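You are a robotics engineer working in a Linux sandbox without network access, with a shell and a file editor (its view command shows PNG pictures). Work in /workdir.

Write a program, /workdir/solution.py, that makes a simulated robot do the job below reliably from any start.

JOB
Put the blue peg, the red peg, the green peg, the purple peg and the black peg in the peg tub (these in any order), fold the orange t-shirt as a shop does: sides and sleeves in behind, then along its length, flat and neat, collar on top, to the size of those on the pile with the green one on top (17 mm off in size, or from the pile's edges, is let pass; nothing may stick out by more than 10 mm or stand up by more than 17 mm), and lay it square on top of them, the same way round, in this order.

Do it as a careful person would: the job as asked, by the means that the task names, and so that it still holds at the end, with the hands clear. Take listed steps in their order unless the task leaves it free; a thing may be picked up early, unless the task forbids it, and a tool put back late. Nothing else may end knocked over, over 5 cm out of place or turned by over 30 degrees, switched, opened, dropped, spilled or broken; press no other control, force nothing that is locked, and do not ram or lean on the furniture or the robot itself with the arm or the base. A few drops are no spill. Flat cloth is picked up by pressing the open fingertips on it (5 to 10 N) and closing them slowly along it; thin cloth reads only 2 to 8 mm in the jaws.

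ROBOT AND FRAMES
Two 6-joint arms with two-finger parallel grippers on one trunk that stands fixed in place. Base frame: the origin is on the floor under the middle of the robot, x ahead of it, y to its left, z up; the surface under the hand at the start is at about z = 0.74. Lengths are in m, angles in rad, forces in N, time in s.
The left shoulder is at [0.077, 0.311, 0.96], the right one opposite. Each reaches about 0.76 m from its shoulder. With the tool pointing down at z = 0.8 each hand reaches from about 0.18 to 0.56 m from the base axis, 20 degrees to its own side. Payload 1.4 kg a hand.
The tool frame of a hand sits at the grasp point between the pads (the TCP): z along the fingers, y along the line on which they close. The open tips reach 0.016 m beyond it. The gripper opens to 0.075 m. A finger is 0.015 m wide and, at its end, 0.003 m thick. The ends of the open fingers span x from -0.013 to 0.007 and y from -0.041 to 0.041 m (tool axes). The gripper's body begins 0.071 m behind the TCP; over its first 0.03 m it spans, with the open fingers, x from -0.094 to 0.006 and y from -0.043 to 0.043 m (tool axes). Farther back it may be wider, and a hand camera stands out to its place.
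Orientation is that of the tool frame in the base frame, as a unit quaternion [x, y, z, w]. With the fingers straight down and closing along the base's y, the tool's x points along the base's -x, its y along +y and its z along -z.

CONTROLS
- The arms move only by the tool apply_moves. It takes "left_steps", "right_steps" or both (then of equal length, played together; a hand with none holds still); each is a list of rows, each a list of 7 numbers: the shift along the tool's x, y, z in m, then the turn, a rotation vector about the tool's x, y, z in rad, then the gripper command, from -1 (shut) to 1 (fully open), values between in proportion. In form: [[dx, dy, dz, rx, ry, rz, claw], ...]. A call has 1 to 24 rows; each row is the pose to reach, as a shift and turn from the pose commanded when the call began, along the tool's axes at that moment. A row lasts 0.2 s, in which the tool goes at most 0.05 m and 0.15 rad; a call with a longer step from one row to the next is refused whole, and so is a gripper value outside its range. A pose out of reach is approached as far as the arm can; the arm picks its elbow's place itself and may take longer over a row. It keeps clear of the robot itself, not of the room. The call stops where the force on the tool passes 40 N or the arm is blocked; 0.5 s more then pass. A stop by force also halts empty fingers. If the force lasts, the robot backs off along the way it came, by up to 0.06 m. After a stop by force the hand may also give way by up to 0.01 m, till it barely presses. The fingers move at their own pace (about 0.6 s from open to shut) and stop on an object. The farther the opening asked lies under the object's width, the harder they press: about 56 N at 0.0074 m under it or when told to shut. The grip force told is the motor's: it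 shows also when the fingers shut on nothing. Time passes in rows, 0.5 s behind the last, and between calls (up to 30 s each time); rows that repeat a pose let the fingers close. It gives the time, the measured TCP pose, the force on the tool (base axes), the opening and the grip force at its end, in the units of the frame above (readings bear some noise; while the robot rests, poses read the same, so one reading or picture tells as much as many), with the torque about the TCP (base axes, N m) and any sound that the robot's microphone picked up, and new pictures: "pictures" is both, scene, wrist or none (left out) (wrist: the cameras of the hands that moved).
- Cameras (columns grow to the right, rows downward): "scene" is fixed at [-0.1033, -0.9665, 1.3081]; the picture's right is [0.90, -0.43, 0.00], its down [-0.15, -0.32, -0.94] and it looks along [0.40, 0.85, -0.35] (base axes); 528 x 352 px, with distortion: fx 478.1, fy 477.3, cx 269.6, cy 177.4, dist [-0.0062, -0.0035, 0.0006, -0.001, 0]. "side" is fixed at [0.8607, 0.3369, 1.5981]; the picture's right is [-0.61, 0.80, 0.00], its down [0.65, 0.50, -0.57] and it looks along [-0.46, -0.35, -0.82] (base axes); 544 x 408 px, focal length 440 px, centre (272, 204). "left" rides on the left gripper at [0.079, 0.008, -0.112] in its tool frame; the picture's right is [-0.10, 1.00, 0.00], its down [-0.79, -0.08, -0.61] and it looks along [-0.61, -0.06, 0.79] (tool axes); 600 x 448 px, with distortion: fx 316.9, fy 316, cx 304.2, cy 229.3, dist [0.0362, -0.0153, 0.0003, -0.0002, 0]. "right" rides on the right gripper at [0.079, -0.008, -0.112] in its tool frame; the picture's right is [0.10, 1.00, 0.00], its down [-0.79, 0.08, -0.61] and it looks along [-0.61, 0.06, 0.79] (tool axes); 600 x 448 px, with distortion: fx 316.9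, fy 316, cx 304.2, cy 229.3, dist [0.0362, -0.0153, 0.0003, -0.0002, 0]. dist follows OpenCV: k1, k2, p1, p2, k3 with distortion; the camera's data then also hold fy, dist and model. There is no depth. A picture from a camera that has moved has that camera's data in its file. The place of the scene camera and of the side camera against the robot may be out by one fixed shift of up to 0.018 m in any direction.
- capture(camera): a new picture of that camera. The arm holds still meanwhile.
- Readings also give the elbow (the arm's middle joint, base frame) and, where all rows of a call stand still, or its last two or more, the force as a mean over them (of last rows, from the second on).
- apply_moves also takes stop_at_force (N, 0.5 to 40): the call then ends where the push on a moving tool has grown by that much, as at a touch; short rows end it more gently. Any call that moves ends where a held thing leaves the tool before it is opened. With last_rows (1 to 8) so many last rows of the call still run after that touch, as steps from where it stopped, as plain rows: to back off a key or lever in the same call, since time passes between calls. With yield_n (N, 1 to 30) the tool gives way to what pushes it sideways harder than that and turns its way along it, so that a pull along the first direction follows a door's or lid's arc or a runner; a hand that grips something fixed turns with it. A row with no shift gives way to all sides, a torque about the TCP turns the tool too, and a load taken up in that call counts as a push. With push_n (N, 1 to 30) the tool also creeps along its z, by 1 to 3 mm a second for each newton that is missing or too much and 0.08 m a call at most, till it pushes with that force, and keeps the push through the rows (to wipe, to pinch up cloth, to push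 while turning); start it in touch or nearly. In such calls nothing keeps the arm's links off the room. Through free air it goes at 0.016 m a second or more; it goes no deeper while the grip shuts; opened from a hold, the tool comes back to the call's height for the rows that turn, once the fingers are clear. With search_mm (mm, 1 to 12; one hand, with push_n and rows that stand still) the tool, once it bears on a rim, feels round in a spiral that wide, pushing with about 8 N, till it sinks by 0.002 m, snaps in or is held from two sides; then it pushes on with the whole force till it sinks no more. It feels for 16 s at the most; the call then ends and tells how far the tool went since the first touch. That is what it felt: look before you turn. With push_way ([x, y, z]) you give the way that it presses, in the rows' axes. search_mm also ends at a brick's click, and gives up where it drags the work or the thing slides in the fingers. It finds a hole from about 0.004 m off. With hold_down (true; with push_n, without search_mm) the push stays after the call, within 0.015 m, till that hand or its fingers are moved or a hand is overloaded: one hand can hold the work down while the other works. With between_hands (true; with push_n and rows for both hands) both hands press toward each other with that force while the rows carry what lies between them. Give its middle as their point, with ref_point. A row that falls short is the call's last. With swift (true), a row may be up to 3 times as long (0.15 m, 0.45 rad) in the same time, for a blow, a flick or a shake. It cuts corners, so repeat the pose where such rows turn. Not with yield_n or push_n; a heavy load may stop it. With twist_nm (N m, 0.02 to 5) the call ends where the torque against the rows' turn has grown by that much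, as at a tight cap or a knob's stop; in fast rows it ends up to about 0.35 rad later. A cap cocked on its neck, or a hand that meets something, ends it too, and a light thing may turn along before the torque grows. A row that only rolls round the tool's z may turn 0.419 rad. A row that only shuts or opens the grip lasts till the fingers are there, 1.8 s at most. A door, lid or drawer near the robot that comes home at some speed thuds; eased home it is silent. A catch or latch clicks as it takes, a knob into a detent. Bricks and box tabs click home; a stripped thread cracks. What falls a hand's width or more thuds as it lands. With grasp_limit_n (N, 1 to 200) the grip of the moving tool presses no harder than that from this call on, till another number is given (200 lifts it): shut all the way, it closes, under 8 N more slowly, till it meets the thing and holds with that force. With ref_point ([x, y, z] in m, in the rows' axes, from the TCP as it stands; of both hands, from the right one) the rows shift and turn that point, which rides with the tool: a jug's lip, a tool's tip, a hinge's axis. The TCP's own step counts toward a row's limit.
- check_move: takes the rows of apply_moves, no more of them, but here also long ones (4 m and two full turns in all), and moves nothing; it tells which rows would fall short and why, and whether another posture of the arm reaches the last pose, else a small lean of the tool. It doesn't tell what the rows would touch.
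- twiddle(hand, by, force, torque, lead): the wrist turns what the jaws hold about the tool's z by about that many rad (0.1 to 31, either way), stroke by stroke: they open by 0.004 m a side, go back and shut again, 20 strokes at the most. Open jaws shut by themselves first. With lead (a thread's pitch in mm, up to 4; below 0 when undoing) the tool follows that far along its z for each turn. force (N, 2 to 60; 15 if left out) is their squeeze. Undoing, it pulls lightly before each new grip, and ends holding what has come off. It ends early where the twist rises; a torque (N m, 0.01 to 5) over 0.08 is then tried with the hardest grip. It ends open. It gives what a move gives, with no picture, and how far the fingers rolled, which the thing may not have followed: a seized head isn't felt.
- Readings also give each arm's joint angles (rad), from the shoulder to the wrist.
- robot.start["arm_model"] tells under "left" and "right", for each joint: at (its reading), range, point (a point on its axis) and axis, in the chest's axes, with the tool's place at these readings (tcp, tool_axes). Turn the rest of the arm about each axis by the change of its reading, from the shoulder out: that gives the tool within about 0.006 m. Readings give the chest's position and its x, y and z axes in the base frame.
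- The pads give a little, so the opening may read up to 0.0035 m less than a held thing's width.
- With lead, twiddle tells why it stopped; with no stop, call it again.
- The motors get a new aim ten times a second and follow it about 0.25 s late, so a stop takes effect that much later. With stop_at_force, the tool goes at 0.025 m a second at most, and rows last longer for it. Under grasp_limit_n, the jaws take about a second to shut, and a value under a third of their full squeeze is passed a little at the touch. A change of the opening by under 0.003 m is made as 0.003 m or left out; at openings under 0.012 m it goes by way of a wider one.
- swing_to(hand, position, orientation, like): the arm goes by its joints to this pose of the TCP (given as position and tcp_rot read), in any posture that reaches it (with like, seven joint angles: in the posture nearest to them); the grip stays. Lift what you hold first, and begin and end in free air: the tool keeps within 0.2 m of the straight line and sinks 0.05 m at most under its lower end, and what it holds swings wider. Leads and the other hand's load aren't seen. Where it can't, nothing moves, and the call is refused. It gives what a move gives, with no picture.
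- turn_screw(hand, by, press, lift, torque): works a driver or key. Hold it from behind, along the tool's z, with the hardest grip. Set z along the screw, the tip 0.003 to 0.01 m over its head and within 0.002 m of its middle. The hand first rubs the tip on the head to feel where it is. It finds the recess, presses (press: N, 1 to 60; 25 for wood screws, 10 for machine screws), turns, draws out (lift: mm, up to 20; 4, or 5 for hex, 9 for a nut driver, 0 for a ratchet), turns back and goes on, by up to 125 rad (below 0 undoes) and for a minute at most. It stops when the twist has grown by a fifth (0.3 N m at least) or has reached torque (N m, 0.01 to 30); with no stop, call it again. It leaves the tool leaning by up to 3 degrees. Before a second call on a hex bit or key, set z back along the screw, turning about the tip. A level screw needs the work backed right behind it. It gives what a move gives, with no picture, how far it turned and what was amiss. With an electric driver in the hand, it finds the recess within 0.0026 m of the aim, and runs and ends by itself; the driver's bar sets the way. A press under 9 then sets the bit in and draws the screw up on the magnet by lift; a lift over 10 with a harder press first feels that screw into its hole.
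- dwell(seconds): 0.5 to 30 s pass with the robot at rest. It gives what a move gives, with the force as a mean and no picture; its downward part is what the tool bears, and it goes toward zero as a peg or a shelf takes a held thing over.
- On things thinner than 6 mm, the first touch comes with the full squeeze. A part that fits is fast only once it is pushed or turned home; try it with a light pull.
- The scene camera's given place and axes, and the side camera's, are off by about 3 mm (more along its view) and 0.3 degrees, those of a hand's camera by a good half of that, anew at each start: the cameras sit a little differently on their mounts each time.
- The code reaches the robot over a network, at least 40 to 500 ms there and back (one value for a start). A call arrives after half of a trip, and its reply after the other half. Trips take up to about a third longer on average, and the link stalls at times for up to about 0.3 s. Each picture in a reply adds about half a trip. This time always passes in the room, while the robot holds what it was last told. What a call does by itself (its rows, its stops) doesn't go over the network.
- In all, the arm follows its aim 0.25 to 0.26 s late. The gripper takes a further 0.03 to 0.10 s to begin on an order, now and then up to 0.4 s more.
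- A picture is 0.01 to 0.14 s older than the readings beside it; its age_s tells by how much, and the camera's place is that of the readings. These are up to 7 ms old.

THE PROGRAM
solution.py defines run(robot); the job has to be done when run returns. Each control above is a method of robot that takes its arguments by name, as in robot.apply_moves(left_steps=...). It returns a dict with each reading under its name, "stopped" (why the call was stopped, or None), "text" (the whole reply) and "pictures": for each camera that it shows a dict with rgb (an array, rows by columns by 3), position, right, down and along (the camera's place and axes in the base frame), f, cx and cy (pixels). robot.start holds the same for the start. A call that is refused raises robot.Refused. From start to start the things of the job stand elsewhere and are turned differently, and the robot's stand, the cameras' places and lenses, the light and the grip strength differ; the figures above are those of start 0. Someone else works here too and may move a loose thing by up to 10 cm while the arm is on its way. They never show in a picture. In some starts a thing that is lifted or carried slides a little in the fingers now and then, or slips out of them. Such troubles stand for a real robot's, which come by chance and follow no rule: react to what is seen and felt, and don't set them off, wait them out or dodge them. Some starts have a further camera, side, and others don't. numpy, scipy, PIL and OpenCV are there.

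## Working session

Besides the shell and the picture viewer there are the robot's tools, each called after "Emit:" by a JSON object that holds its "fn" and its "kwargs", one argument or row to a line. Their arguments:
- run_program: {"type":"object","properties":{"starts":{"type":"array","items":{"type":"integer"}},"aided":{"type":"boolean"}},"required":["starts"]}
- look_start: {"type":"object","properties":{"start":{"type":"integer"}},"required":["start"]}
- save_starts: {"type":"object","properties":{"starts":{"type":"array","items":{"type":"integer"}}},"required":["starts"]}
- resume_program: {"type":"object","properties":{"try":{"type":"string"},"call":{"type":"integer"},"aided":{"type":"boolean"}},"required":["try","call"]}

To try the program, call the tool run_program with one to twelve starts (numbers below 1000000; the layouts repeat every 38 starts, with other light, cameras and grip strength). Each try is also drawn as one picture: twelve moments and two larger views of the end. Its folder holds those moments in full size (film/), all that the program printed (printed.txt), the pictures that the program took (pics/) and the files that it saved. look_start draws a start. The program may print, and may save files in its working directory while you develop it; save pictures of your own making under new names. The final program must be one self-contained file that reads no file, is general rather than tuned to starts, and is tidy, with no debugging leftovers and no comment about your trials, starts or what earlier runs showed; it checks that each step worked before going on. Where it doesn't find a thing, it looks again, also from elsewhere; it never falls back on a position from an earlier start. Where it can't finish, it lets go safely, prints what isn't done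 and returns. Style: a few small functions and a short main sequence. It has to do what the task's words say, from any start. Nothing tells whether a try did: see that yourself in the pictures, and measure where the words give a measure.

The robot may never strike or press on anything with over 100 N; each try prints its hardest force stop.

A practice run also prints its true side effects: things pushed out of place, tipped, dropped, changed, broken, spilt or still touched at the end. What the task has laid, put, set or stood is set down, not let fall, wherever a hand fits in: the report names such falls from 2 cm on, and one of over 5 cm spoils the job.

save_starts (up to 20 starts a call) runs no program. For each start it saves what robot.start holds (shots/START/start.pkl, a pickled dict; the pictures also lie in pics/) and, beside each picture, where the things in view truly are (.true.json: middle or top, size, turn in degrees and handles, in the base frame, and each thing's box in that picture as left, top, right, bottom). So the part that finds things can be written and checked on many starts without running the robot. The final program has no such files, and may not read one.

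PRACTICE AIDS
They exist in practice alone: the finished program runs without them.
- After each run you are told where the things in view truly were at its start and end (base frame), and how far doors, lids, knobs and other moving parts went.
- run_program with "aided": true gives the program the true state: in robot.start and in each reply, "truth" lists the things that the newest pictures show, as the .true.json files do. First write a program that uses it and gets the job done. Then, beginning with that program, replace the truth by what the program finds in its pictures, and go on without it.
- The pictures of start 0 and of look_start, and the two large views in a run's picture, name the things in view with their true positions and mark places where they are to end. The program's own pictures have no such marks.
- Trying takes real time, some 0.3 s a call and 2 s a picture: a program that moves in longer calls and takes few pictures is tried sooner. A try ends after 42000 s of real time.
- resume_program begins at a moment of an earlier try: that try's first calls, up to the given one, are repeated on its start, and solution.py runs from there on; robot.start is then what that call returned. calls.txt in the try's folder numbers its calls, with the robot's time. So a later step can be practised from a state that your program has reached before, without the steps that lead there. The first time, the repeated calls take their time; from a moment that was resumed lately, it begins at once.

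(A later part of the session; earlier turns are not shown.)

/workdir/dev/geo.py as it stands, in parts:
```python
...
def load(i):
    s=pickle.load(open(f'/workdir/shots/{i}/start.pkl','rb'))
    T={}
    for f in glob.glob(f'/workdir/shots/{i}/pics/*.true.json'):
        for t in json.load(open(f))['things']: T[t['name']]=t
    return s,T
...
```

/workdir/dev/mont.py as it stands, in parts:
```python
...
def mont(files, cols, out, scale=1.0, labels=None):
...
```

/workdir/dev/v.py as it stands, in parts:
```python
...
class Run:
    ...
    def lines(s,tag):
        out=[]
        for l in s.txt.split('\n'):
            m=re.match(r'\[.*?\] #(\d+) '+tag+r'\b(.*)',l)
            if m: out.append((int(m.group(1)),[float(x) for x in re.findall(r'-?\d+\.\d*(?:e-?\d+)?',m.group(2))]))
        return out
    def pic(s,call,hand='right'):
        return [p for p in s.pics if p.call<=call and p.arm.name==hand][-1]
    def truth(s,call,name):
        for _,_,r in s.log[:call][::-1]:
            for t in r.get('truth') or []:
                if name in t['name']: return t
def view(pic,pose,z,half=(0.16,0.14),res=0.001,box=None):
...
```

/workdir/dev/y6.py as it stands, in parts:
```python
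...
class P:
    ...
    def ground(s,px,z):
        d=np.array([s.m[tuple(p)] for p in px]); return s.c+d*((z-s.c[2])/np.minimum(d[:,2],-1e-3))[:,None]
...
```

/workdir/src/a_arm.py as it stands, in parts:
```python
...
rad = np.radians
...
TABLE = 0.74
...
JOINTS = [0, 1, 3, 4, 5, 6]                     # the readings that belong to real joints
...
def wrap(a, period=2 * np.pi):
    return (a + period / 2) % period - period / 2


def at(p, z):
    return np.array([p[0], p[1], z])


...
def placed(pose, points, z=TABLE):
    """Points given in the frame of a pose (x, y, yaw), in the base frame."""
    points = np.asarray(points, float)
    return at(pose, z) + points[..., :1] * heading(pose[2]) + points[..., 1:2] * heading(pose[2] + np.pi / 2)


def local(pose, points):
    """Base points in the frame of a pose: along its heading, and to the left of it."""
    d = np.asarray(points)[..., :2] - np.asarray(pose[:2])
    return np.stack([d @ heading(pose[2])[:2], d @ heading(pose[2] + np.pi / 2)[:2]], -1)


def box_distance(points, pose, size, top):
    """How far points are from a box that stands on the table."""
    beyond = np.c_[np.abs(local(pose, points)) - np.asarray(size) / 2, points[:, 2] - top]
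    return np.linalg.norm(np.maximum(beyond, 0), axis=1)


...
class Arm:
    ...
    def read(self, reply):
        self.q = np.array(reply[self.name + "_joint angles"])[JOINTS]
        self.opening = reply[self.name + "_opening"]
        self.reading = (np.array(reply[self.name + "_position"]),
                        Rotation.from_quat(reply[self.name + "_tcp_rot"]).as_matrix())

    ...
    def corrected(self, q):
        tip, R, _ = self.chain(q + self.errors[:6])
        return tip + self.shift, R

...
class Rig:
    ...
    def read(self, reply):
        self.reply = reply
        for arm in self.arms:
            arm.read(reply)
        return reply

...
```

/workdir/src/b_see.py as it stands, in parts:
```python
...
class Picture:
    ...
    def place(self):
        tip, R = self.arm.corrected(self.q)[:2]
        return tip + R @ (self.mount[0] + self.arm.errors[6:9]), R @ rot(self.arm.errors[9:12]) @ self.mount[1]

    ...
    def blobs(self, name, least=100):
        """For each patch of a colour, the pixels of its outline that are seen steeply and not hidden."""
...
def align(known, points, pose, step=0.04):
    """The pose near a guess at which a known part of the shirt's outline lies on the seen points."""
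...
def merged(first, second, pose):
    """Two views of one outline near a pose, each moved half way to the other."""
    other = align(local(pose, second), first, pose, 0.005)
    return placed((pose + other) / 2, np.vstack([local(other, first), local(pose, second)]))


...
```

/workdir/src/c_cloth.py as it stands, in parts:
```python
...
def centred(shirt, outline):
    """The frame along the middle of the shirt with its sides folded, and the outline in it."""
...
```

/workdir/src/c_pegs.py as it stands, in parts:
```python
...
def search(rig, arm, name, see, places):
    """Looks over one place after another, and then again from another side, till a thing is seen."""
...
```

```bash
cd /workdir; cat > dev/z5.py <<'E'
# empirical push model
exec(open('/workdir/dev/v.py').read())
def pose(t): return np.r_[t['centre'][:2],wrap(rad(t['yaw']+90))]
A=[]
for d in sorted(sum((glob.glob('/workdir/runs/'+g) for g in sys.argv[1].split(',')),[])):
    r=Run(d.split('/')[-1]); P=r.lines('push'); H=r.lines('home')
    for (k,v),k2 in zip(P,[h[0] for h in H[1:]]+[len(r.log)]):
        a,b=pose(r.truth(k,'green t')),pose(r.truth(k2,'green t')); c=pose(r.truth(k,'cream')); p0,p1=np.array(v[3:6]),np.array(v[6:9]); w=v[0]
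        L=np.linalg.norm(p1[:2]-p0[:2])
        if L<0.02 or np.linalg.norm(b[:2]-a[:2])<0.005 or r.name=='023_238': continue
        spot=placed(p0,v[1:3]); fr=np.r_[(a[:2]+c[:2])/2,a[2]+w]; e=local(fr,spot)[1]; e0=local((0,0,w),v[1:3])[1]
        A.append([abs(w)<0.1,L,e0,e,wrap(p0[2]-a[2]),p1[2]-p0[2],*local(np.r_[a[:2],a[2]+w],b),b[2]-a[2],*local(np.r_[p0[:2],p0[2]+w],p1),*local(np.r_[a[:2],a[2]],p0)])
A=np.array(A); pickle.dump(A,open('/tmp/z5.pkl','wb'))
for x in (0,1):
    B=A[A[:,0]==x]; L,e0,e,dy,pl,adv,lat,th,padv,plat,eu,ev=B[:,1:].T
    print('side',x,len(B),'estimate error u,v,yaw',eu.mean(),eu.std(),ev.mean(),ev.std(),np.degrees(dy.mean()),np.degrees(dy.std()))
    def reg(name,y,*X):
        X=np.c_[X]; c=np.linalg.lstsq(X,y,rcond=None)[0]; print('  ',name,c,'res',(y-X@c).std().round(4),'of',y.std().round(4))
    reg('turn~plan',th,pl,L); reg('turn~e0',th,e0*L,L); reg('turn~e0,(e-e0),dy',th,e0*L,(e-e0)*L,dy*L,L)
    reg('lat~turn',lat,th*L,L); reg('lat~turn,dy',lat,th*L,dy*L,L); reg('adv',adv-L,np.abs(e0)*np.abs(th),np.ones(len(L)))
    for b in np.unique(e0.round(3)):
        m=(np.abs(e0-b)<0.001)&(L>0.07)
        if m.any(): print('   e0',b,m.sum(),'curv',(th/L)[m].mean().round(2),(th/L)[m].std().round(2),'adv',(adv/L)[m].mean().round(2),'lat',(lat/L)[m].mean().round(2),'planned lat',(plat/L)[m].mean().round(2))
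E
python3 dev/z5.py '021*,022*,023*'
```

```text
side 0 167 estimate error u,v,yaw -0.0018447490185674502 0.006337792505867231 -0.0005636734045198796 0.004450614192415842 0.7049995715896077 2.714562949997511
   turn~plan [1.8366 0.149 ] res 0.0754 of 0.2946
   turn~e0 [-141.8475    0.1485] res 0.0753 of 0.2946
   turn~e0,(e-e0),dy [-145.3595  -73.2417    1.599    -0.0955] res 0.0593 of 0.2946
   lat~turn [0.4613 0.0064] res 0.0046 of 0.0133
   lat~turn,dy [ 0.4553  0.7654 -0.0014] res 0.0034 of 0.0133
   adv [-0.6333 -0.0041] res 0.0091 of 0.0112
   e0 -0.046 6 curv 6.82 0.4 adv 0.73 lat 0.25 planned lat 0.14
   e0 -0.026 17 curv 4.13 0.54 adv 0.87 lat 0.21 planned lat 0.08
   e0 -0.013 23 curv 1.75 0.8 adv 0.93 lat 0.09 planned lat 0.04
   e0 -0.0 30 curv 0.16 0.71 adv 0.96 lat 0.0 planned lat -0.0
   e0 0.013 42 curv -1.65 0.86 adv 0.94 lat -0.06 planned lat -0.04
   e0 0.026 16 curv -3.72 1.07 adv 0.9 lat -0.16 planned lat -0.08
   e0 0.045 7 curv -6.81 0.66 adv 0.77 lat -0.26 planned lat -0.14
   e0 0.071 3 curv -8.67 0.67 adv 0.58 lat -0.27 planned lat -0.21
side 1 24 estimate error u,v,yaw -0.0029219606325081044 0.00516256629361044 -0.0036646436937912454 0.006526709885057411 -0.1846191157545608 2.90617057286929
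   turn~plan [1.3733 0.3538] res 0.0399 of 0.1483
   turn~e0 [-105.8178    0.3529] res 0.0401 of 0.1483
   turn~e0,(e-e0),dy [-111.9858    8.8093   11.5696    0.4526] res 0.0322 of 0.1483
   lat~turn [0.498  0.0101] res 0.002 of 0.0055
   lat~turn,dy [0.5001 0.0876 0.0103] res 0.002 of 0.0055
   adv [-1.0364 -0.0001] res 0.0043 of 0.0076
   e0 -0.0 2 curv -0.42 0.06 adv 1.01 lat -0.0 planned lat 0.0
   e0 0.013 1 curv -0.21 0.0 adv 1.02 lat 0.01 planned lat -0.04
   e0 0.045 1 curv -5.11 0.0 adv 0.73 lat -0.22 planned lat -0.15
```

```bash
cd /workdir; python3 - <<'E'
exec(open('/workdir/dev/v.py').read())
np.set_printoptions(precision=3,suppress=True,linewidth=200)
r=Run('023_start238'); a=r.arms['right']
for k in list(range(376,386))+list(range(394,404)):
    n,kw,rep=r.log[k-1]
    if 'right_position' not in rep: continue
    p,R=a.corrected(np.array(rep['right_joint angles'])[JOINTS]); T={t['name'][7:12]:t for t in rep.get('truth') or []}
    g,c=T.get('green'),T.get('cream')
    print(k,'tip',p,'F',rep['right_contact_force'],*( (g['centre'],g['yaw'],g['tilt'],c['centre'],c['yaw'],c['tilt'],'tip in cream',local((*c['centre'][:2],rad(c['yaw']+90)),p)) if g and c else ()))
fs=sorted(glob.glob(r.d+'/s*pushed.jpg'))[:5]
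mont([cv2.imread(f) for f in fs]+[(r.pic(407).colour[...,::-1]*215).clip(0,255).astype(np.uint8)],3,'/workdir/dev/a.png',0.85,[f[-14:] for f in fs]+['407'])
E
```

```text
376 tip [ 0.315 -0.318  0.742] F [-3.2, 2.5, 9.9] [0.369, -0.427, 0.771] -67.0 0 [0.342, -0.412, 0.75] -77.0 0 tip in cream [-0.005  0.098]
377 tip [ 0.319 -0.33   0.745] F [-0.6, 1.3, 2.5] [0.37, -0.431, 0.771] -66.0 0 [0.344, -0.416, 0.75] -76.0 0 tip in cream [-0.003  0.089]
378 tip [ 0.321 -0.331  0.746] F [-1.2, 0.7, -2.4] [0.371, -0.432, 0.771] -66.0 0 [0.344, -0.417, 0.75] -76.0 0 tip in cream [-0.002  0.09 ]
379 tip [ 0.32  -0.331  0.746] F [-1.3, 0.5, -3.6] [0.371, -0.432, 0.771] -66.0 0 [0.345, -0.417, 0.75] -76.0 0 tip in cream [-0.003  0.089]
380 tip [ 0.324 -0.329  0.746] F [-0.5, -0.1, -2.5] [0.371, -0.432, 0.771] -66.0 0 [0.345, -0.417, 0.75] -76.0 0 tip in cream [0.001 0.091]
381 tip [ 0.332 -0.341  0.747] F [-1.0, 1.8, -1.1] [0.376, -0.445, 0.771] -67.0 0 [0.35, -0.429, 0.75] -77.0 0 tip in cream [0.002 0.09 ]
382 tip [ 0.348 -0.36   0.747] F [-2.3, 0.4, 2.3] [0.382, -0.467, 0.771] -71.0 0 [0.357, -0.449, 0.75] -81.0 0 tip in cream [0.005 0.089]
383 tip [ 0.362 -0.38   0.749] F [-2.6, 0.6, 3.9] [0.387, -0.49, 0.771] -75.0 0 [0.364, -0.471, 0.75] -85.0 0 tip in cream [0.006 0.091]
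384 tip [ 0.376 -0.4    0.748] F [-2.2, 1.2, 2.3] [0.39, -0.512, 0.771] -80.0 0 [0.367, -0.495, 0.75] -90.0 0 tip in cream [0.009 0.095]
385 tip [ 0.388 -0.421  0.747] F [-3.9, 1.4, 1.2] [0.39, -0.534, 0.771] -85.0 0 [0.368, -0.519, 0.75] -95.0 0 tip in cream [0.011 0.099]
394 tip [ 0.335 -0.403  0.759] F [-3.5, -0.5, 2.2] [0.39, -0.534, 0.771] -85.0 0 [0.368, -0.519, 0.75] -95.0 0 tip in cream [-0.043  0.113]
395 tip [ 0.334 -0.402  0.76 ] F [-1.7, -0.4, 0.2] [0.39, -0.534, 0.771] -85.0 0 [0.368, -0.519, 0.75] -95.0 0 tip in cream [-0.044  0.114]
396 tip [ 0.335 -0.402  0.76 ] F [-2.3, -1.1, 1.0] [0.39, -0.534, 0.771] -85.0 0 [0.368, -0.519, 0.75] -95.0 0 tip in cream [-0.043  0.114]
397 tip [ 0.337 -0.402  0.742] F [-3.6, -1.0, 5.0] [0.39, -0.534, 0.771] -85.0 0 [0.368, -0.519, 0.75] -95.0 0 tip in cream [-0.041  0.114]
398 tip [ 0.334 -0.415  0.746] F [0.4, 0.9, 1.3] [0.39, -0.534, 0.771] -85.0 0 [0.368, -0.519, 0.75] -95.0 0 tip in cream [-0.043  0.101]
399 tip [ 0.335 -0.417  0.747] F [-1.5, 1.2, -0.1] [0.39, -0.534, 0.771] -85.0 0 [0.368, -0.519, 0.75] -95.0 0 tip in cream [-0.042  0.098]
400 tip [ 0.334 -0.431  0.746] F [1.6, 1.8, -0.6] [0.392, -0.54, 0.771] -83.0 0 [0.369, -0.524, 0.75] -93.0 0 tip in cream [-0.04   0.091]
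401 tip [ 0.321 -0.454  0.746] F [-0.5, -0.1, 0.1] [0.399, -0.561, 0.771] -74.0 0 [0.376, -0.543, 0.75] -83.0 0 tip in cream [-0.044  0.095]
402 tip [ 0.321 -0.454  0.746] F [-0.5, -2.4, 0.6] [0.399, -0.561, 0.771] -74.0 0 [0.376, -0.543, 0.75] -83.0 0 tip in cream [-0.043  0.095]
403 tip [ 0.321 -0.454  0.746] F [0.7, -0.3, 0.3] [0.399, -0.561, 0.771] -74.0 0 [0.376, -0.543, 0.75] -83.0 0 tip in cream [-0.044  0.095]
```

View /workdir/dev/a.png

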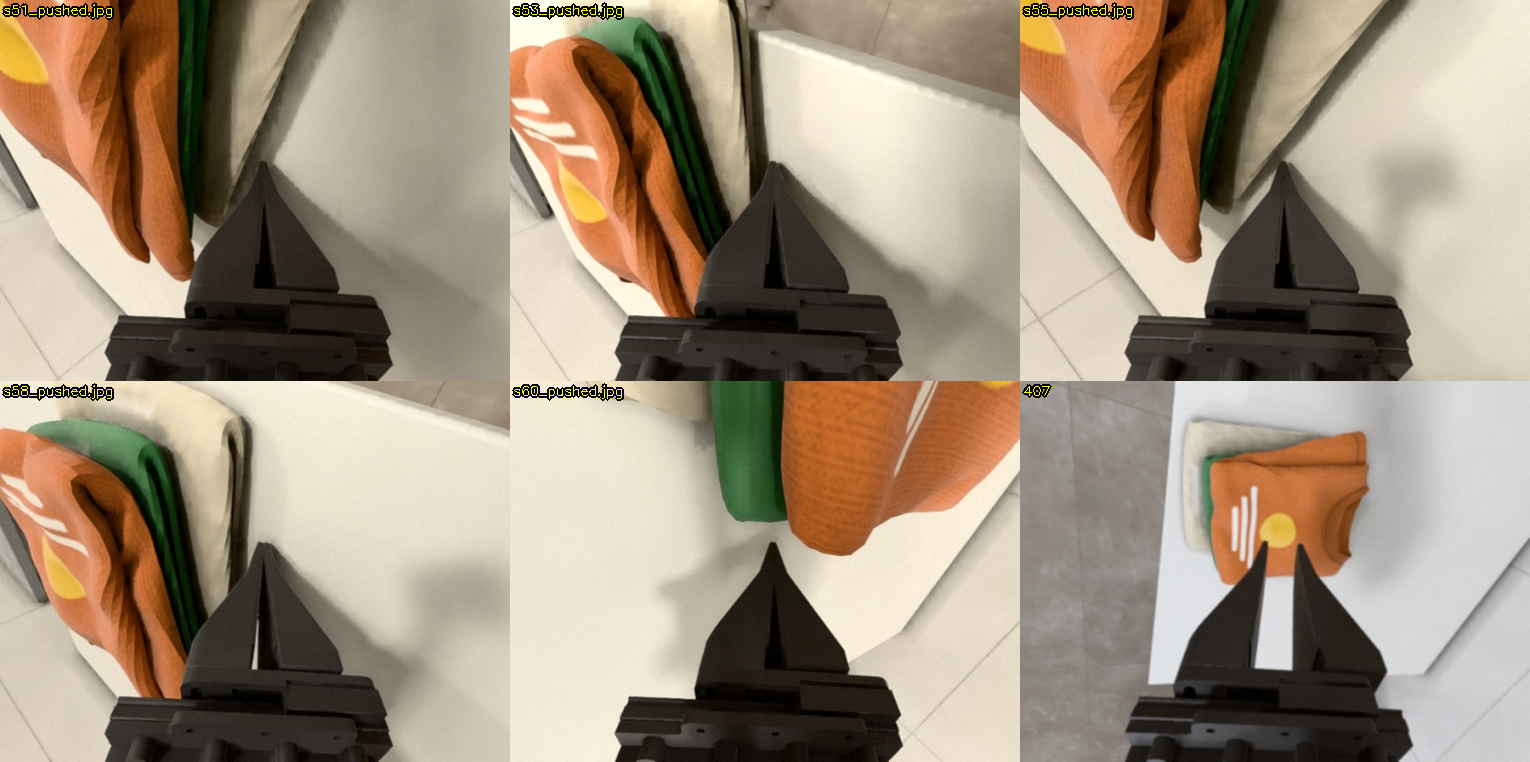

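```bash
cd /workdir; python3 - <<'E'
exec(open('/workdir/dev/v.py').read())
np.set_printoptions(precision=3,suppress=True,linewidth=200)
r=Run('023_start238'); a=r.arms['right']; pile=np.array([0.455,-0.611,rad(23)])
for k in range(148,156):
    n,kw,rep=r.log[k-1]
    if 'right_position' not in rep: continue
    p,R=a.corrected(np.array(rep['right_joint angles'])[JOINTS]); T={t['name'][7:12]:t for t in rep.get('truth') or []}
    g,c=T.get('green'),T.get('cream')
    print(k,'tip',p,'in pile',local(pile,p),'z',R[:,2],'open',rep['right_opening'],'F',rep['right_contact_force'],*((g['centre'],g['yaw'],c['centre'],c['yaw']) if g and c else ()))
mont([(r.pic(k).colour[...,::-1]*215).clip(0,255).astype(np.uint8) for k in (137,139,150,160,162,274)],3,'/workdir/dev/a.png',0.85,list('abcdef'))
print('sleeve pinches: tip in the pile frame')
for d in sorted(glob.glob('/workdir/runs/02[023]*')):
    txt=open(d+'/dev.txt').read(); m=re.search(r'#(\d+) corner -1 \[0.3444',txt); P=re.search(r'pile \[.*?\] TRUE \[(.*?), (.*?)\] (\S+)',txt)
    if not m: continue
    k=int(re.search(r'#(\d+) shut',txt[m.end():]).group(1)); st,log=pickle.load(open(d+'/log.pkl','rb')); rep=log[k-2][2]
    pose=np.array([float(P.group(1)),float(P.group(2)),rad(float(P.group(3))+90)]); p=np.array(rep['right_position'])
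    R=Rotation.from_quat(rep['right_tcp_rot']).as_matrix()
    g=[t for x in log[k:k+12] for t in x[2].get('truth') or [] if 'green t' in t['name']]
    print(d.split('start')[1],local(pose,p),'dist %.3f'%box_distance(at(p,TABLE)[None],pose,(0.229,0.189),0.78)[0],'tilt %.0f'%np.degrees(np.arccos(-R[2,2])),'moved',(np.array(g[-1]['centre'][:2])-pose[:2]) if g else None)
E
```

```text
148 tip [ 0.286 -0.265  0.789] in pile [-0.021  0.385] z [ 0.009 -0.247 -0.969] open 0.0202 F [-0.3, -0.9, -1.8] [0.455, -0.611, 0.771] -67.0 [0.452, -0.609, 0.75] -69.0
149 tip [ 0.545 -0.502  0.802] in pile [0.125 0.065] z [ 0.186  0.062 -0.981] open 0.0749 F [0.2, 0.0, 1.1] [0.455, -0.611, 0.771] -67.0 [0.452, -0.609, 0.75] -69.0
151 tip [ 0.545 -0.497  0.776] in pile [0.127 0.07 ] z [ 0.176  0.049 -0.983] open 0.0346 F [-0.1, -2.4, 8.5] [0.454, -0.61, 0.77] -67.0 [0.452, -0.609, 0.75] -69.0
152 tip [ 0.551 -0.493  0.773] in pile [0.135 0.071] z [ 0.191  0.041 -0.981] open 0.0346 F [-3.7, 0.5, 11.0] [0.462, -0.607, 0.791] -67.0 [0.456, -0.607, 0.758] -69.0
153 tip [ 0.553 -0.481  0.741] in pile [0.141 0.081] z [ 0.178  0.07  -0.982] open 0.0346 F [3.1, -1.7, 7.1] [0.478, -0.625, 0.771] -54.0 [0.447, -0.624, 0.75] -64.0
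154 tip [ 0.552 -0.483  0.749] in pile [0.139 0.08 ] z [ 0.18   0.079 -0.98 ] open 0.0346 F [-1.6, 0.4, -1.1] [0.478, -0.625, 0.771] -54.0 [0.447, -0.624, 0.75] -64.0
155 tip [ 0.548 -0.482  0.741] in pile [0.137 0.082] z [ 0.171  0.086 -0.981] open 0.0342 F [4.8, -1.1, 11.0] [0.478, -0.625, 0.771] -54.0 [0.447, -0.624, 0.75] -64.0
sleeve pinches: tip in the pile frame
158 [-0.03   0.181] dist 0.087 tilt 10 moved [0. 0.]
159 [0.103 0.128] dist 0.034 tilt 11 moved [0. 0.]
160 [-0.021  0.246] dist 0.152 tilt 8 moved [0. 0.]
166 [0.125 0.141] dist 0.047 tilt 5 moved [0. 0.]
167 [0.185 0.096] dist 0.071 tilt 11 moved [0. 0.]
170 [0.094 0.23 ] dist 0.135 tilt 25 moved [0. 0.]
171 [0.099 0.222] dist 0.128 tilt 29 moved None
172 [0.065 0.203] dist 0.108 tilt 7 moved None
178 [0.011 0.212] dist 0.118 tilt 13 moved [0. 0.]
181 [0.06  0.165] dist 0.070 tilt 9 moved [0. 0.]
183 [0.06  0.209] dist 0.115 tilt 16 moved [0. 0.]
184 [0.061 0.165] dist 0.071 tilt 9 moved [0. 0.]
190 [0.012 0.18 ] dist 0.085 tilt 32 moved [0. 0.]
195 [0.091 0.18 ] dist 0.085 tilt 8 moved [0. 0.]
199 [0.031 0.213] dist 0.118 tilt 30 moved [0. 0.]
201 [-0.032  0.221] dist 0.127 tilt 34 moved None
204 [0.119 0.144] dist 0.050 tilt 7 moved [0. 0.]
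209 [0.075 0.218] dist 0.124 tilt 29 moved None
216 [0.026 0.198] dist 0.103 tilt 18 moved [0. 0.]
218 [0.073 0.269] dist 0.174 tilt 26 moved [0. 0.]
222 [0.057 0.168] dist 0.074 tilt 9 moved [0. 0.]
224 [0.098 0.148] dist 0.053 tilt 22 moved [0. 0.]
227 [-0.046  0.235] dist 0.141 tilt 15 moved [0. 0.]
378 [0.045 0.202] dist 0.107 tilt 10 moved [0. 0.]
228 [0.004 0.186] dist 0.092 tilt 26 moved [0. 0.]
229 [0.044 0.204] dist 0.109 tilt 11 moved [0. 0.]
230 [0.152 0.135] dist 0.055 tilt 13 moved [0. 0.]
233 [0.11 0.15] dist 0.056 tilt 12 moved [0. 0.]
238 [0.127 0.079] dist 0.013 tilt 14 moved [ 0.023 -0.014]
245 [0.062 0.152] dist 0.058 tilt 38 moved [0. 0.]
249 [0.037 0.222] dist 0.127 tilt 4 moved [0. 0.]
251 [0.001 0.26 ] dist 0.165 tilt 27 moved None
252 [0.016 0.156] dist 0.062 tilt 35 moved [0. 0.]
263 [0.074 0.174] dist 0.080 tilt 23 moved [0. 0.]
416 [0.04  0.189] dist 0.094 tilt 8 moved None
```

View /workdir/dev/a.png

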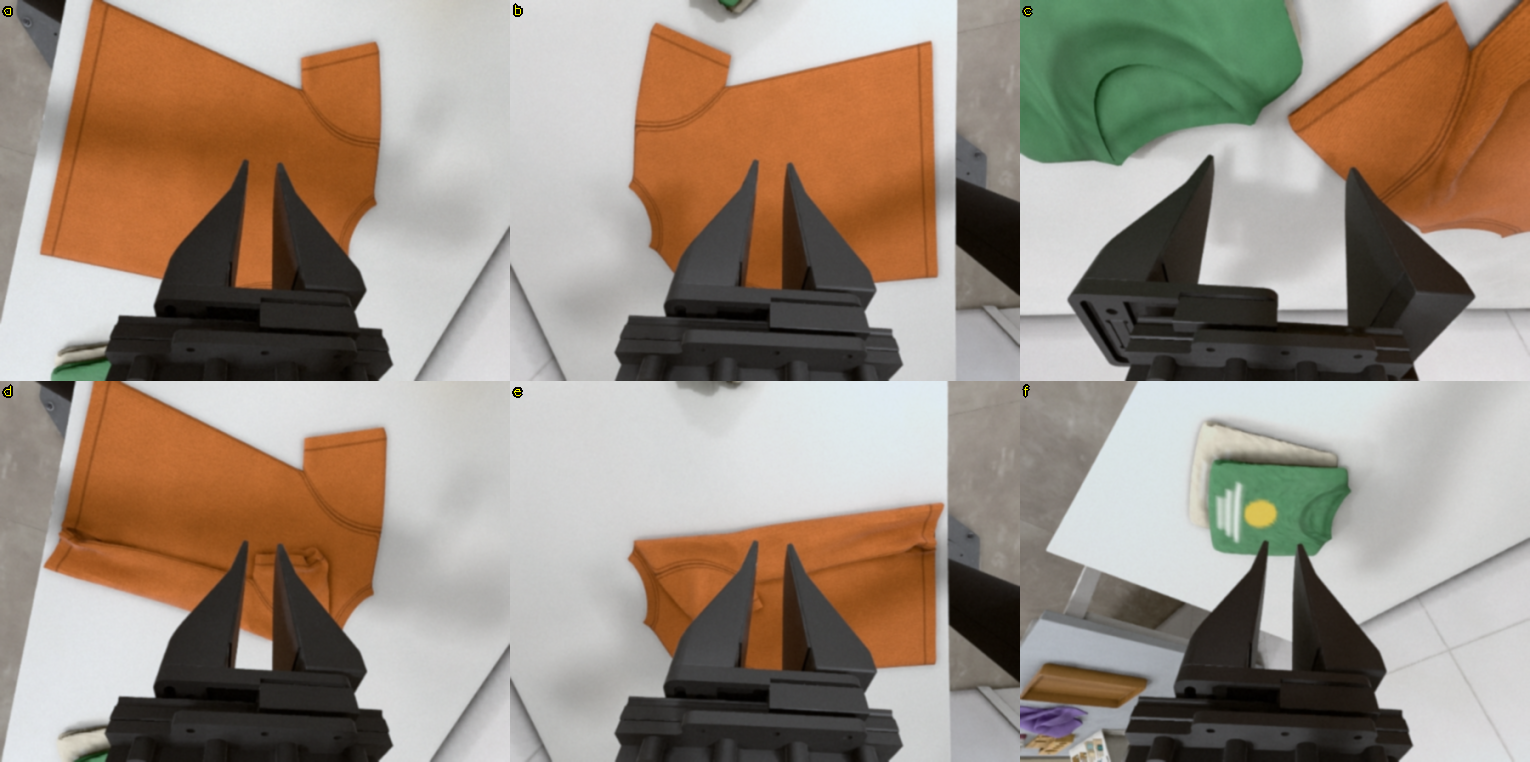

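```bash
cd /workdir; cat > dev/z6.py <<'E'
exec(open('/workdir/dev/v.py').read())
F=[];L=[]
for name in sys.argv[1:]:
    r=Run('02[023]_start'+name); g=r.lines('grip left')[-2]; k=g[0]; sh=[v for c,v in r.lines('shirt') if c<k][-1]; ks=[c for c,v in r.lines('shirt') if c<k][-1]
    pose=np.r_[placed(np.array(sh[:3]),(0.05,0.0))[:2],sh[2]]; o=r.truth(k,'orange')
    for tag,p in (('over',r.pic(ks-2)),('left',r.pic(k,'left'))):
        im=view(p,pose,0.745,half=(0.1,0.15),res=0.0008)
        for c in o['own_corners'][:2]:
            u,v=local(pose,np.array(c)); cv2.circle(im,(int((0.15-v)/0.0008),int((0.1-u)/0.0008)),3,(255,0,0),-1)
        F.append(im); L.append(name+' '+tag+' %d %d'%(g[1][2]*1e3,g[1][3]*1e3))
    q=r.pic(k,'left'); print(name,np.degrees(q.q).round(),q.place()[0],'grip',g[1][:2],r.lines('grip right')[-2][1][:4],'deeper',r.lines('deeper')[-2][1],'base',r.lines('base')[0][1][:3])
mont(F,4,'/workdir/dev/a.png',1,L)
E
python3 dev/z6.py 195 233 216 178 245 238 228 229
```

```text
195 [ 64.  31. 106.  14.  79. -18.] [0.2561 0.0084 0.877 ] grip [0.0037, 0.0668] [0.0005, -0.065, 0.0063, 0.0054] deeper [-0.0093, -0.0005] base [-0.0112, -0.0177, -0.1259]
233 [ 61.  34. 100.  23.  80. -21.] [0.279  0.0189 0.8871] grip [0.0004, 0.0741] [0.0026, -0.0725, 0.0075, 0.0088] deeper [-0.0109, -0.0012] base [-0.011, -0.005, -0.0447]
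216 [ 61.  41.  89.  29.  78. -27.] [ 0.2651 -0.0235  0.8773] grip [-0.0039, 0.06] [0.0059, -0.0652, 0.0057, 0.0039] deeper [-0.0066, -0.0002] base [-0.0006, -0.0255, -0.0447]
178 [ 61.  41.  87.  35.  79. -29.] [ 0.2715 -0.0174  0.8885] grip [0.0033, 0.0629] [0.0097, -0.0652, 0.0043, -0.0066] deeper [-0.0088, 0.004] base [-0.0032, -0.0057, -0.0853]
245 [ 54.  39.  93.  22.  76. -27.] [0.3262 0.0153 0.8773] grip [0.0024, 0.0591] [0.0103, -0.0665, 0.0057, -0.0027] deeper [-0.0025, 0.0006] base [0.0068, 0.0012, 0.0223]
238 [ 62.  37.  96.  19.  82. -25.] [ 0.2714 -0.0003  0.8746] grip [0.0044, 0.061] [0.0083, -0.0641, 0.0073, 0.0018] deeper [-0.0095, 0.0003] base [-0.0112, -0.0133, -0.0345]
228 [ 59.  41.  86.  29.  83. -27.] [0.3098 0.001  0.8884] grip [-0.003, 0.0714] [0.0047, -0.0744, 0.0076, -0.0035] deeper [-0.007, -0.0005] base [0.0098, 0.0023, 0.0609]
229 [ 61.  39.  90.  32.  82. -25.] [ 0.266  -0.0021  0.8885] grip [0.0013, 0.0664] [0.0043, -0.0678, 0.001, 0.0047] deeper [-0.0044, 0.0002] base [-0.0016, -0.0192, -0.0528]
```

View /workdir/dev/a.png

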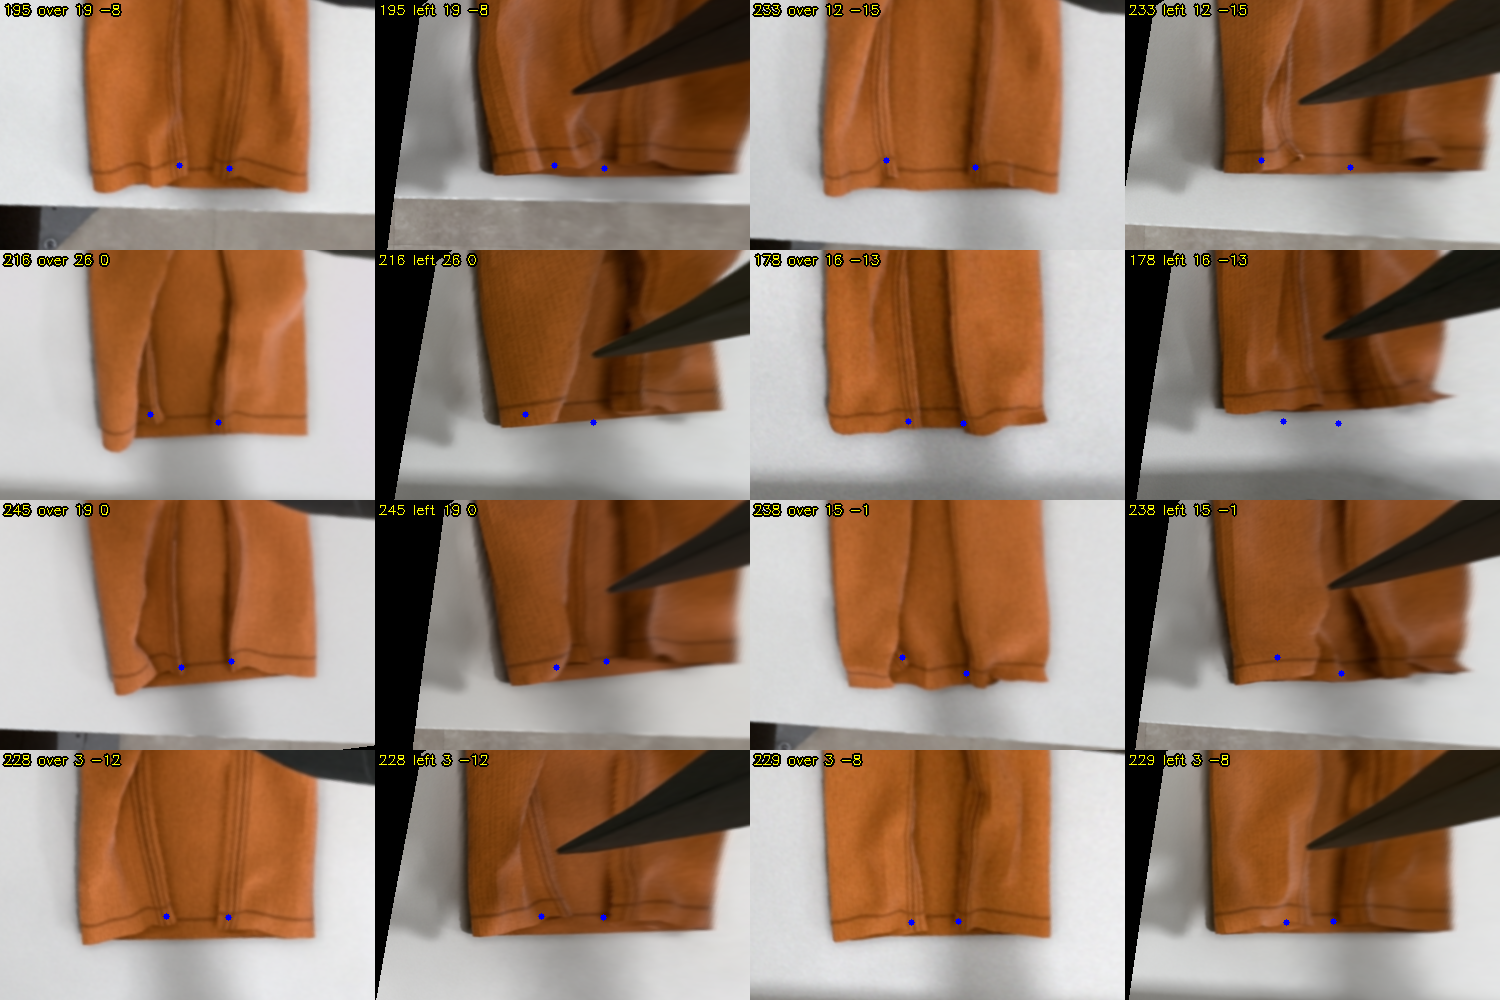

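```bash
cd /workdir; cat > dev/z7.py <<'E'
exec(open('/workdir/dev/v.py').read())
def note(*a,**k): pass
exec(open('/workdir/src/c_cloth.py').read())
rows=[]
for d in sorted(sum((glob.glob('/workdir/runs/'+g) for g in sys.argv[1].split(',')),[])):
    r=Run(d.split('/')[-1])
    if not r.lines('base'): continue
    kb=r.lines('base')[0][0]; gl=[g for g in r.lines('grip left') if g[0]<kb][-1]; gr=[g for g in r.lines('grip right') if g[0]<kb][-1]
    ks,sh=[(c,v) for c,v in r.lines('shirt') if c<gr[0]][-1]; sh=np.array(sh[:3])
    pics=[p for p in r.pics if p.call<=ks and p.arm.name=='right'][-2:]
    pts=merged(*(p.ground(p.cloth,TABLE+0.004) for p in pics),sh); pose,o=centred(sh,local(sh,pts))
    hem=o[(o[:,0]<0.03)&(np.abs(o[:,1])<0.04)]; c=np.polyfit(hem[:,1],hem[:,0],1)
    a=np.array([gl[1][0],gr[1][0]]); b=np.polyval(c,[gl[1][1],gr[1][1]])
    # slopes of the hem in the two close views
    sl=[]
    for g,h in((gl,'left'),(gr,'right')):
        p=r.pic(g[0],h); q=local(pose,p.ground(p.cloth,TABLE+0.005)); q=q[(q[:,0]<0.045)&(np.abs(q[:,1])<0.06)]; sl.append(np.polyfit(q[:,1],q[:,0],1)[0])
    k,v=r.lines('packet')[0]; P=np.array(v[:3]); t=r.truth(k,'orange'); n=local(P,t['neck'])[1]
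    rows.append(((b-a)[0]-(b-a)[1],r.name,(a*1e3).round(),(b*1e3).round(),np.degrees([c[0],*sl]).round(1),round(n*1e3),np.round(np.array(v[3:5])*1e3),round(v[7]*1e3,1),view(r.pic(k),P,0.752,half=(0.135,0.115),res=0.0011)))
rows.sort(key=lambda x:x[0])
for x in rows: print('%5.1f'%(x[0]*1e3),*x[1:-1])
mont([x[-1] for x in rows],8,'/workdir/dev/a.png',0.95,['%s %.0f'%(x[1][4:],x[0]*1e3) for x in rows])
E
python3 dev/z7.py '020*,022*,023*'
```

```text
 -3.3 020_171 [16. 24.] [14. 26.] [-4.9 -2.1 -1.9] -12 [236. 191.] 2.0
 -3.1 022_222 [ 4. -2.] [5. 2.] [  1.3   1.6 -28.4] -4 [222. 173.] 1.3
 -2.8 020_167 [14. 18.] [16. 22.] [-3.   3.4 -0.6] -14 [225. 180.] 1.7
 -2.1 022_227 [9. 9.] [ 8. 10.] [-0.9  0.2 -0.8] 6 [228. 184.] 1.4
 -1.5 023_249 [ 6. -1.] [6. 0.] [2.3 2.9 3. ] 9 [218. 180.] 1.1
 -1.0 020_184 [6. 3.] [7. 4.] [1.  1.  1.1] -3 [223. 175.] 1.1
 -0.4 023_252 [0. 5.] [0. 5.] [-2.  -3.1 -1.7] 3 [217. 190.] 0.6
 -0.1 023_233 [0. 3.] [1. 3.] [-0.9 -0.2 -0.2] 4 [219. 185.] 0.7
  0.2 022_201 [-0.  8.] [-0.  7.] [-3.  -3.1 -3.2] 2 [223. 192.] 0.8
  0.2 022_190 [-2.  5.] [-1.  5.] [-2.7 -2.6 -2.3] 1 [232. 191.] 1.0
  0.2 022_218 [2. 9.] [ 3. 11.] [-2.9 -3.7 -3.7] 9 [225. 191.] 1.1
  0.5 020_170 [2. 8.] [4. 9.] [-2.3 -3.2 -2.6] 1 [222. 176.] 1.1
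  0.5 022_209 [-2.  4.] [0. 6.] [-2.4 -2.6 -2. ] 15 [216. 183.] 1.3
  0.5 023_228 [-3.  5.] [-3.  5.] [-2.8 -2.9 -2.8] 0 [226. 193.] 1.1
  0.5 020_160 [-0.  2.] [3. 5.] [-0.8  0.2  0.4] -7 [218. 179.] 1.1
  0.6 020_172 [1. 3.] [3. 4.] [-0.7 -0.  -0.4] 6 [221. 180.] 1.1
  1.0 023_245 [ 2. 10.] [ 3. 10.] [-3.1  0.7 -3.3] 7 [215. 176.] 1.0
  1.5 020_181 [6. 4.] [9. 6.] [ 1.9  1.1 -0.3] 2 [217. 172.] 1.0
  1.9 022_216 [-4.  6.] [-0.  8.] [-3.6  2.3 -4.2] 14 [233. 172.] 1.2
  1.9 023_229 [1. 4.] [3. 4.] [-0.5  0.1 -0.1] -4 [215. 182.] 0.8
  2.3 023_251 [-3.  6.] [-1.  6.] [-2.8 -4.5 -3.3] 9 [216. 185.] 0.9
  2.6 023_416 [4. 5.] [6. 4.] [0.9 1.7 1.2] 4 [221. 174.] 1.5
  2.7 022_224 [-2.  6.] [-0.  5.] [-2.1 -2.  -1.9] 8 [224. 184.] 1.0
  3.2 023_263 [-1.  6.] [0. 5.] [-1.8 -1.3 -2.1] -1 [226. 181.] 1.0
  3.3 020_166 [7. 1.] [ 9. -0.] [4.5 4.3 2. ] -3 [219. 168.] 1.0
  3.6 022_195 [4. 0.] [7. 0.] [3.  2.6 3.1] 3 [225. 182.] 1.7
  4.3 020_158 [ 2. 11.] [ 6. 10.] [-1.7 -2.9 -3.5] 3 [221. 186.] 1.1
  4.5 023_230 [0. 6.] [4. 4.] [-0.3  0.8  0.1] 0 [219. 189.] 1.1
  4.8 022_204 [1. 4.] [5. 3.] [1.1 0.1 0.7] -1 [218. 182.] 0.5
  5.1 022_199 [2. 6.] [4. 4.] [ 0.1 -0.7  1.1] -2 [214. 189.] 0.8
  5.9 020_159 [1. 4.] [6. 2.] [ 1.5 -1.4  0.4] 5 [217. 181.] 0.8
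  6.2 023_238 [4. 8.] [6. 4.] [ 1.1 -0.2 -2.6] 2 [218. 169.] 0.7
  6.9 020_183 [3. 4.] [7. 2.] [2.5 1.6 1.8] 5 [225. 173.] 0.9
 11.4 020_178 [ 3. 10.] [9. 4.] [ 2.2 -1.7  0.5] 2 [221. 177.] 1.4
```

View /workdir/dev/a.png

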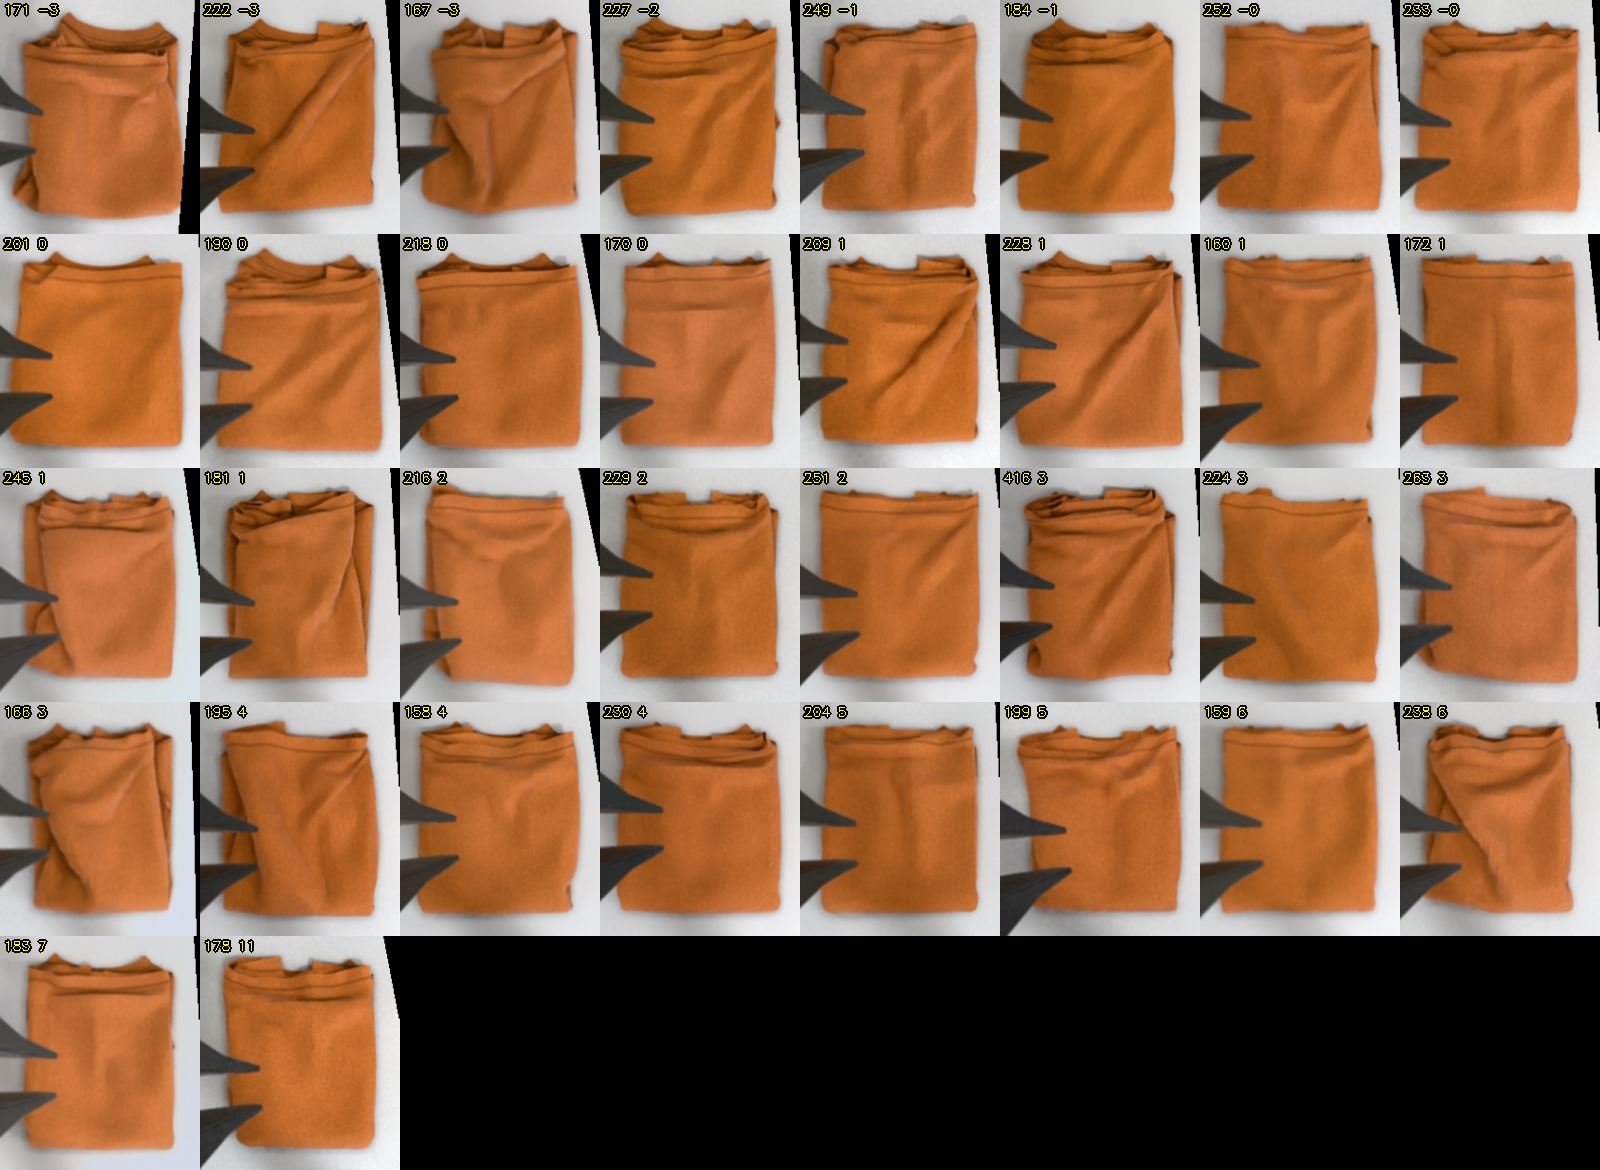

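```bash
cd /workdir; cat > dev/z8.py <<'E'
# pose of the covered pile: box fit against outline match
exec(open('/workdir/dev/v.py').read())
def pose(t): return np.r_[t['centre'][:2],wrap(rad(t['yaw']+90))]
E0,E1,H=[],[],[]
for d in sorted(sum((glob.glob('/workdir/runs/'+g) for g in sys.argv[1].split(',')),[])):
    r=Run(d.split('/')[-1])
    if not r.lines('LAID'): continue
    c=(r.lines('NUDGED') or r.lines('LAID'))[0][0]; PL=[v for k,v in r.lines('pile') if k<c]; pile=np.array(PL[-1][:3])
    def pts(k):
        p=r.pic(k); return p.ground(max(p.blobs('orange',4000),key=len),0.794)
    cover=local(pile,pts(c)); K=[k for k,v in r.lines('home')][1:]; P=dict(r.lines('packet')); out=[]
    h=np.array(PL[0][:3])-pose(r.truth(r.lines('pile')[0][0],'green t')); H.append(h)
    for k in K:
        if k not in P: continue
        a=np.array(P[k][:3]); b=align(cover,pts(k),a); g=pose(r.truth(k,'green t')); E0.append(a-g); E1.append(b-g)
    f=lambda e:(e*[1e3,1e3,57.3]).round()
    print(r.name,'home err',f(h),'last: box',f(E0[-1]-h),'match',f(E1[-1]-h))
for n,E in (('box',E0),('match',E1),('home',H)):
    E=np.array(E)*[1e3,1e3,57.3]; print(n,E.mean(0),E.std(0),np.abs(E).max(0))
E
python3 dev/z8.py '022*,023*'
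```

```text
022_190 home err [-6. -1.  2.] last: box [-1. -2. -2.] match [ 2. -3. -1.]
022_195 home err [-3.  4.  2.] last: box [7. 0. 6.] match [ 8. -6. -3.]
022_199 home err [-8. -2.  1.] last: box [-8. -3. -3.] match [ 7. -2. -1.]
022_201 home err [-9. -8.  1.] last: box [3. 3. 0.] match [5. 8. 0.]
022_204 home err [ 3. -2.  2.] last: box [11. -4.  3.] match [7. 1. 0.]
022_209 home err [-3. -5.  2.] last: box [-2.  4.  3.] match [4. 0. 1.]
022_216 home err [-2. -3.  1.] last: box [-18.   5.  -1.] match [ 5. -1. -2.]
022_218 home err [-10.  -5.   1.] last: box [ 4.  1. -5.] match [ 7.  1. -0.]
022_222 home err [-4. -4.  1.] last: box [3. 8. 4.] match [ 6.  2. -1.]
022_224 home err [-2. -1.  2.] last: box [-4. -7. -3.] match [ 3. -2. -0.]
022_227 home err [ 2. -1.  2.] last: box [7. 6. 1.] match [11. -6. -2.]
023_228 home err [-4.  1.  2.] last: box [ 5. -1. -3.] match [ 4. -0. -2.]
023_229 home err [ 4. -1.  2.] last: box [10.  0.  3.] match [ 3. -2.  0.]
023_230 home err [-0. -5.  3.] last: box [ 9.  3. -4.] match [ 4.  2. -2.]
023_233 home err [1. 1. 3.] last: box [ 5. -4. -3.] match [ 4. -0. -2.]
023_238 home err [ 1. -8.  2.] last: box [-1.  7.  6.] match [3. 5. 1.]
023_245 home err [-4. -0.  2.] last: box [ 3. -2. -2.] match [ 4. -5.  1.]
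023_249 home err [ 2. -3.  2.] last: box [ 5. -1.  1.] match [2. 1. 1.]
023_251 home err [-6. -5.  1.] last: box [  5. -12.  -6.] match [ 3. -2. -2.]
023_252 home err [-9. -5.  1.] last: box [-1. -5. -5.] match [ 4.  3. -1.]
023_263 home err [-2. -1.  3.] last: box [-1. -5. -9.] match [ 6.  0. -2.]
023_416 home err [ 6. -2.  2.] last: box [-2. -8. -4.] match [ 6. -2.  0.]
box [-1.1159 -1.8507  0.5218] [7.6972 5.702  3.9404] [23.1    16.7     9.3246]
match [ 1.7745 -1.5446  1.1343] [4.1825 2.332  1.116 ] [12.8449  7.4708  3.6122]
home [-2.3409 -2.5955  1.9415] [4.2594 2.73   0.5093] [9.8    8.     2.7909]
```

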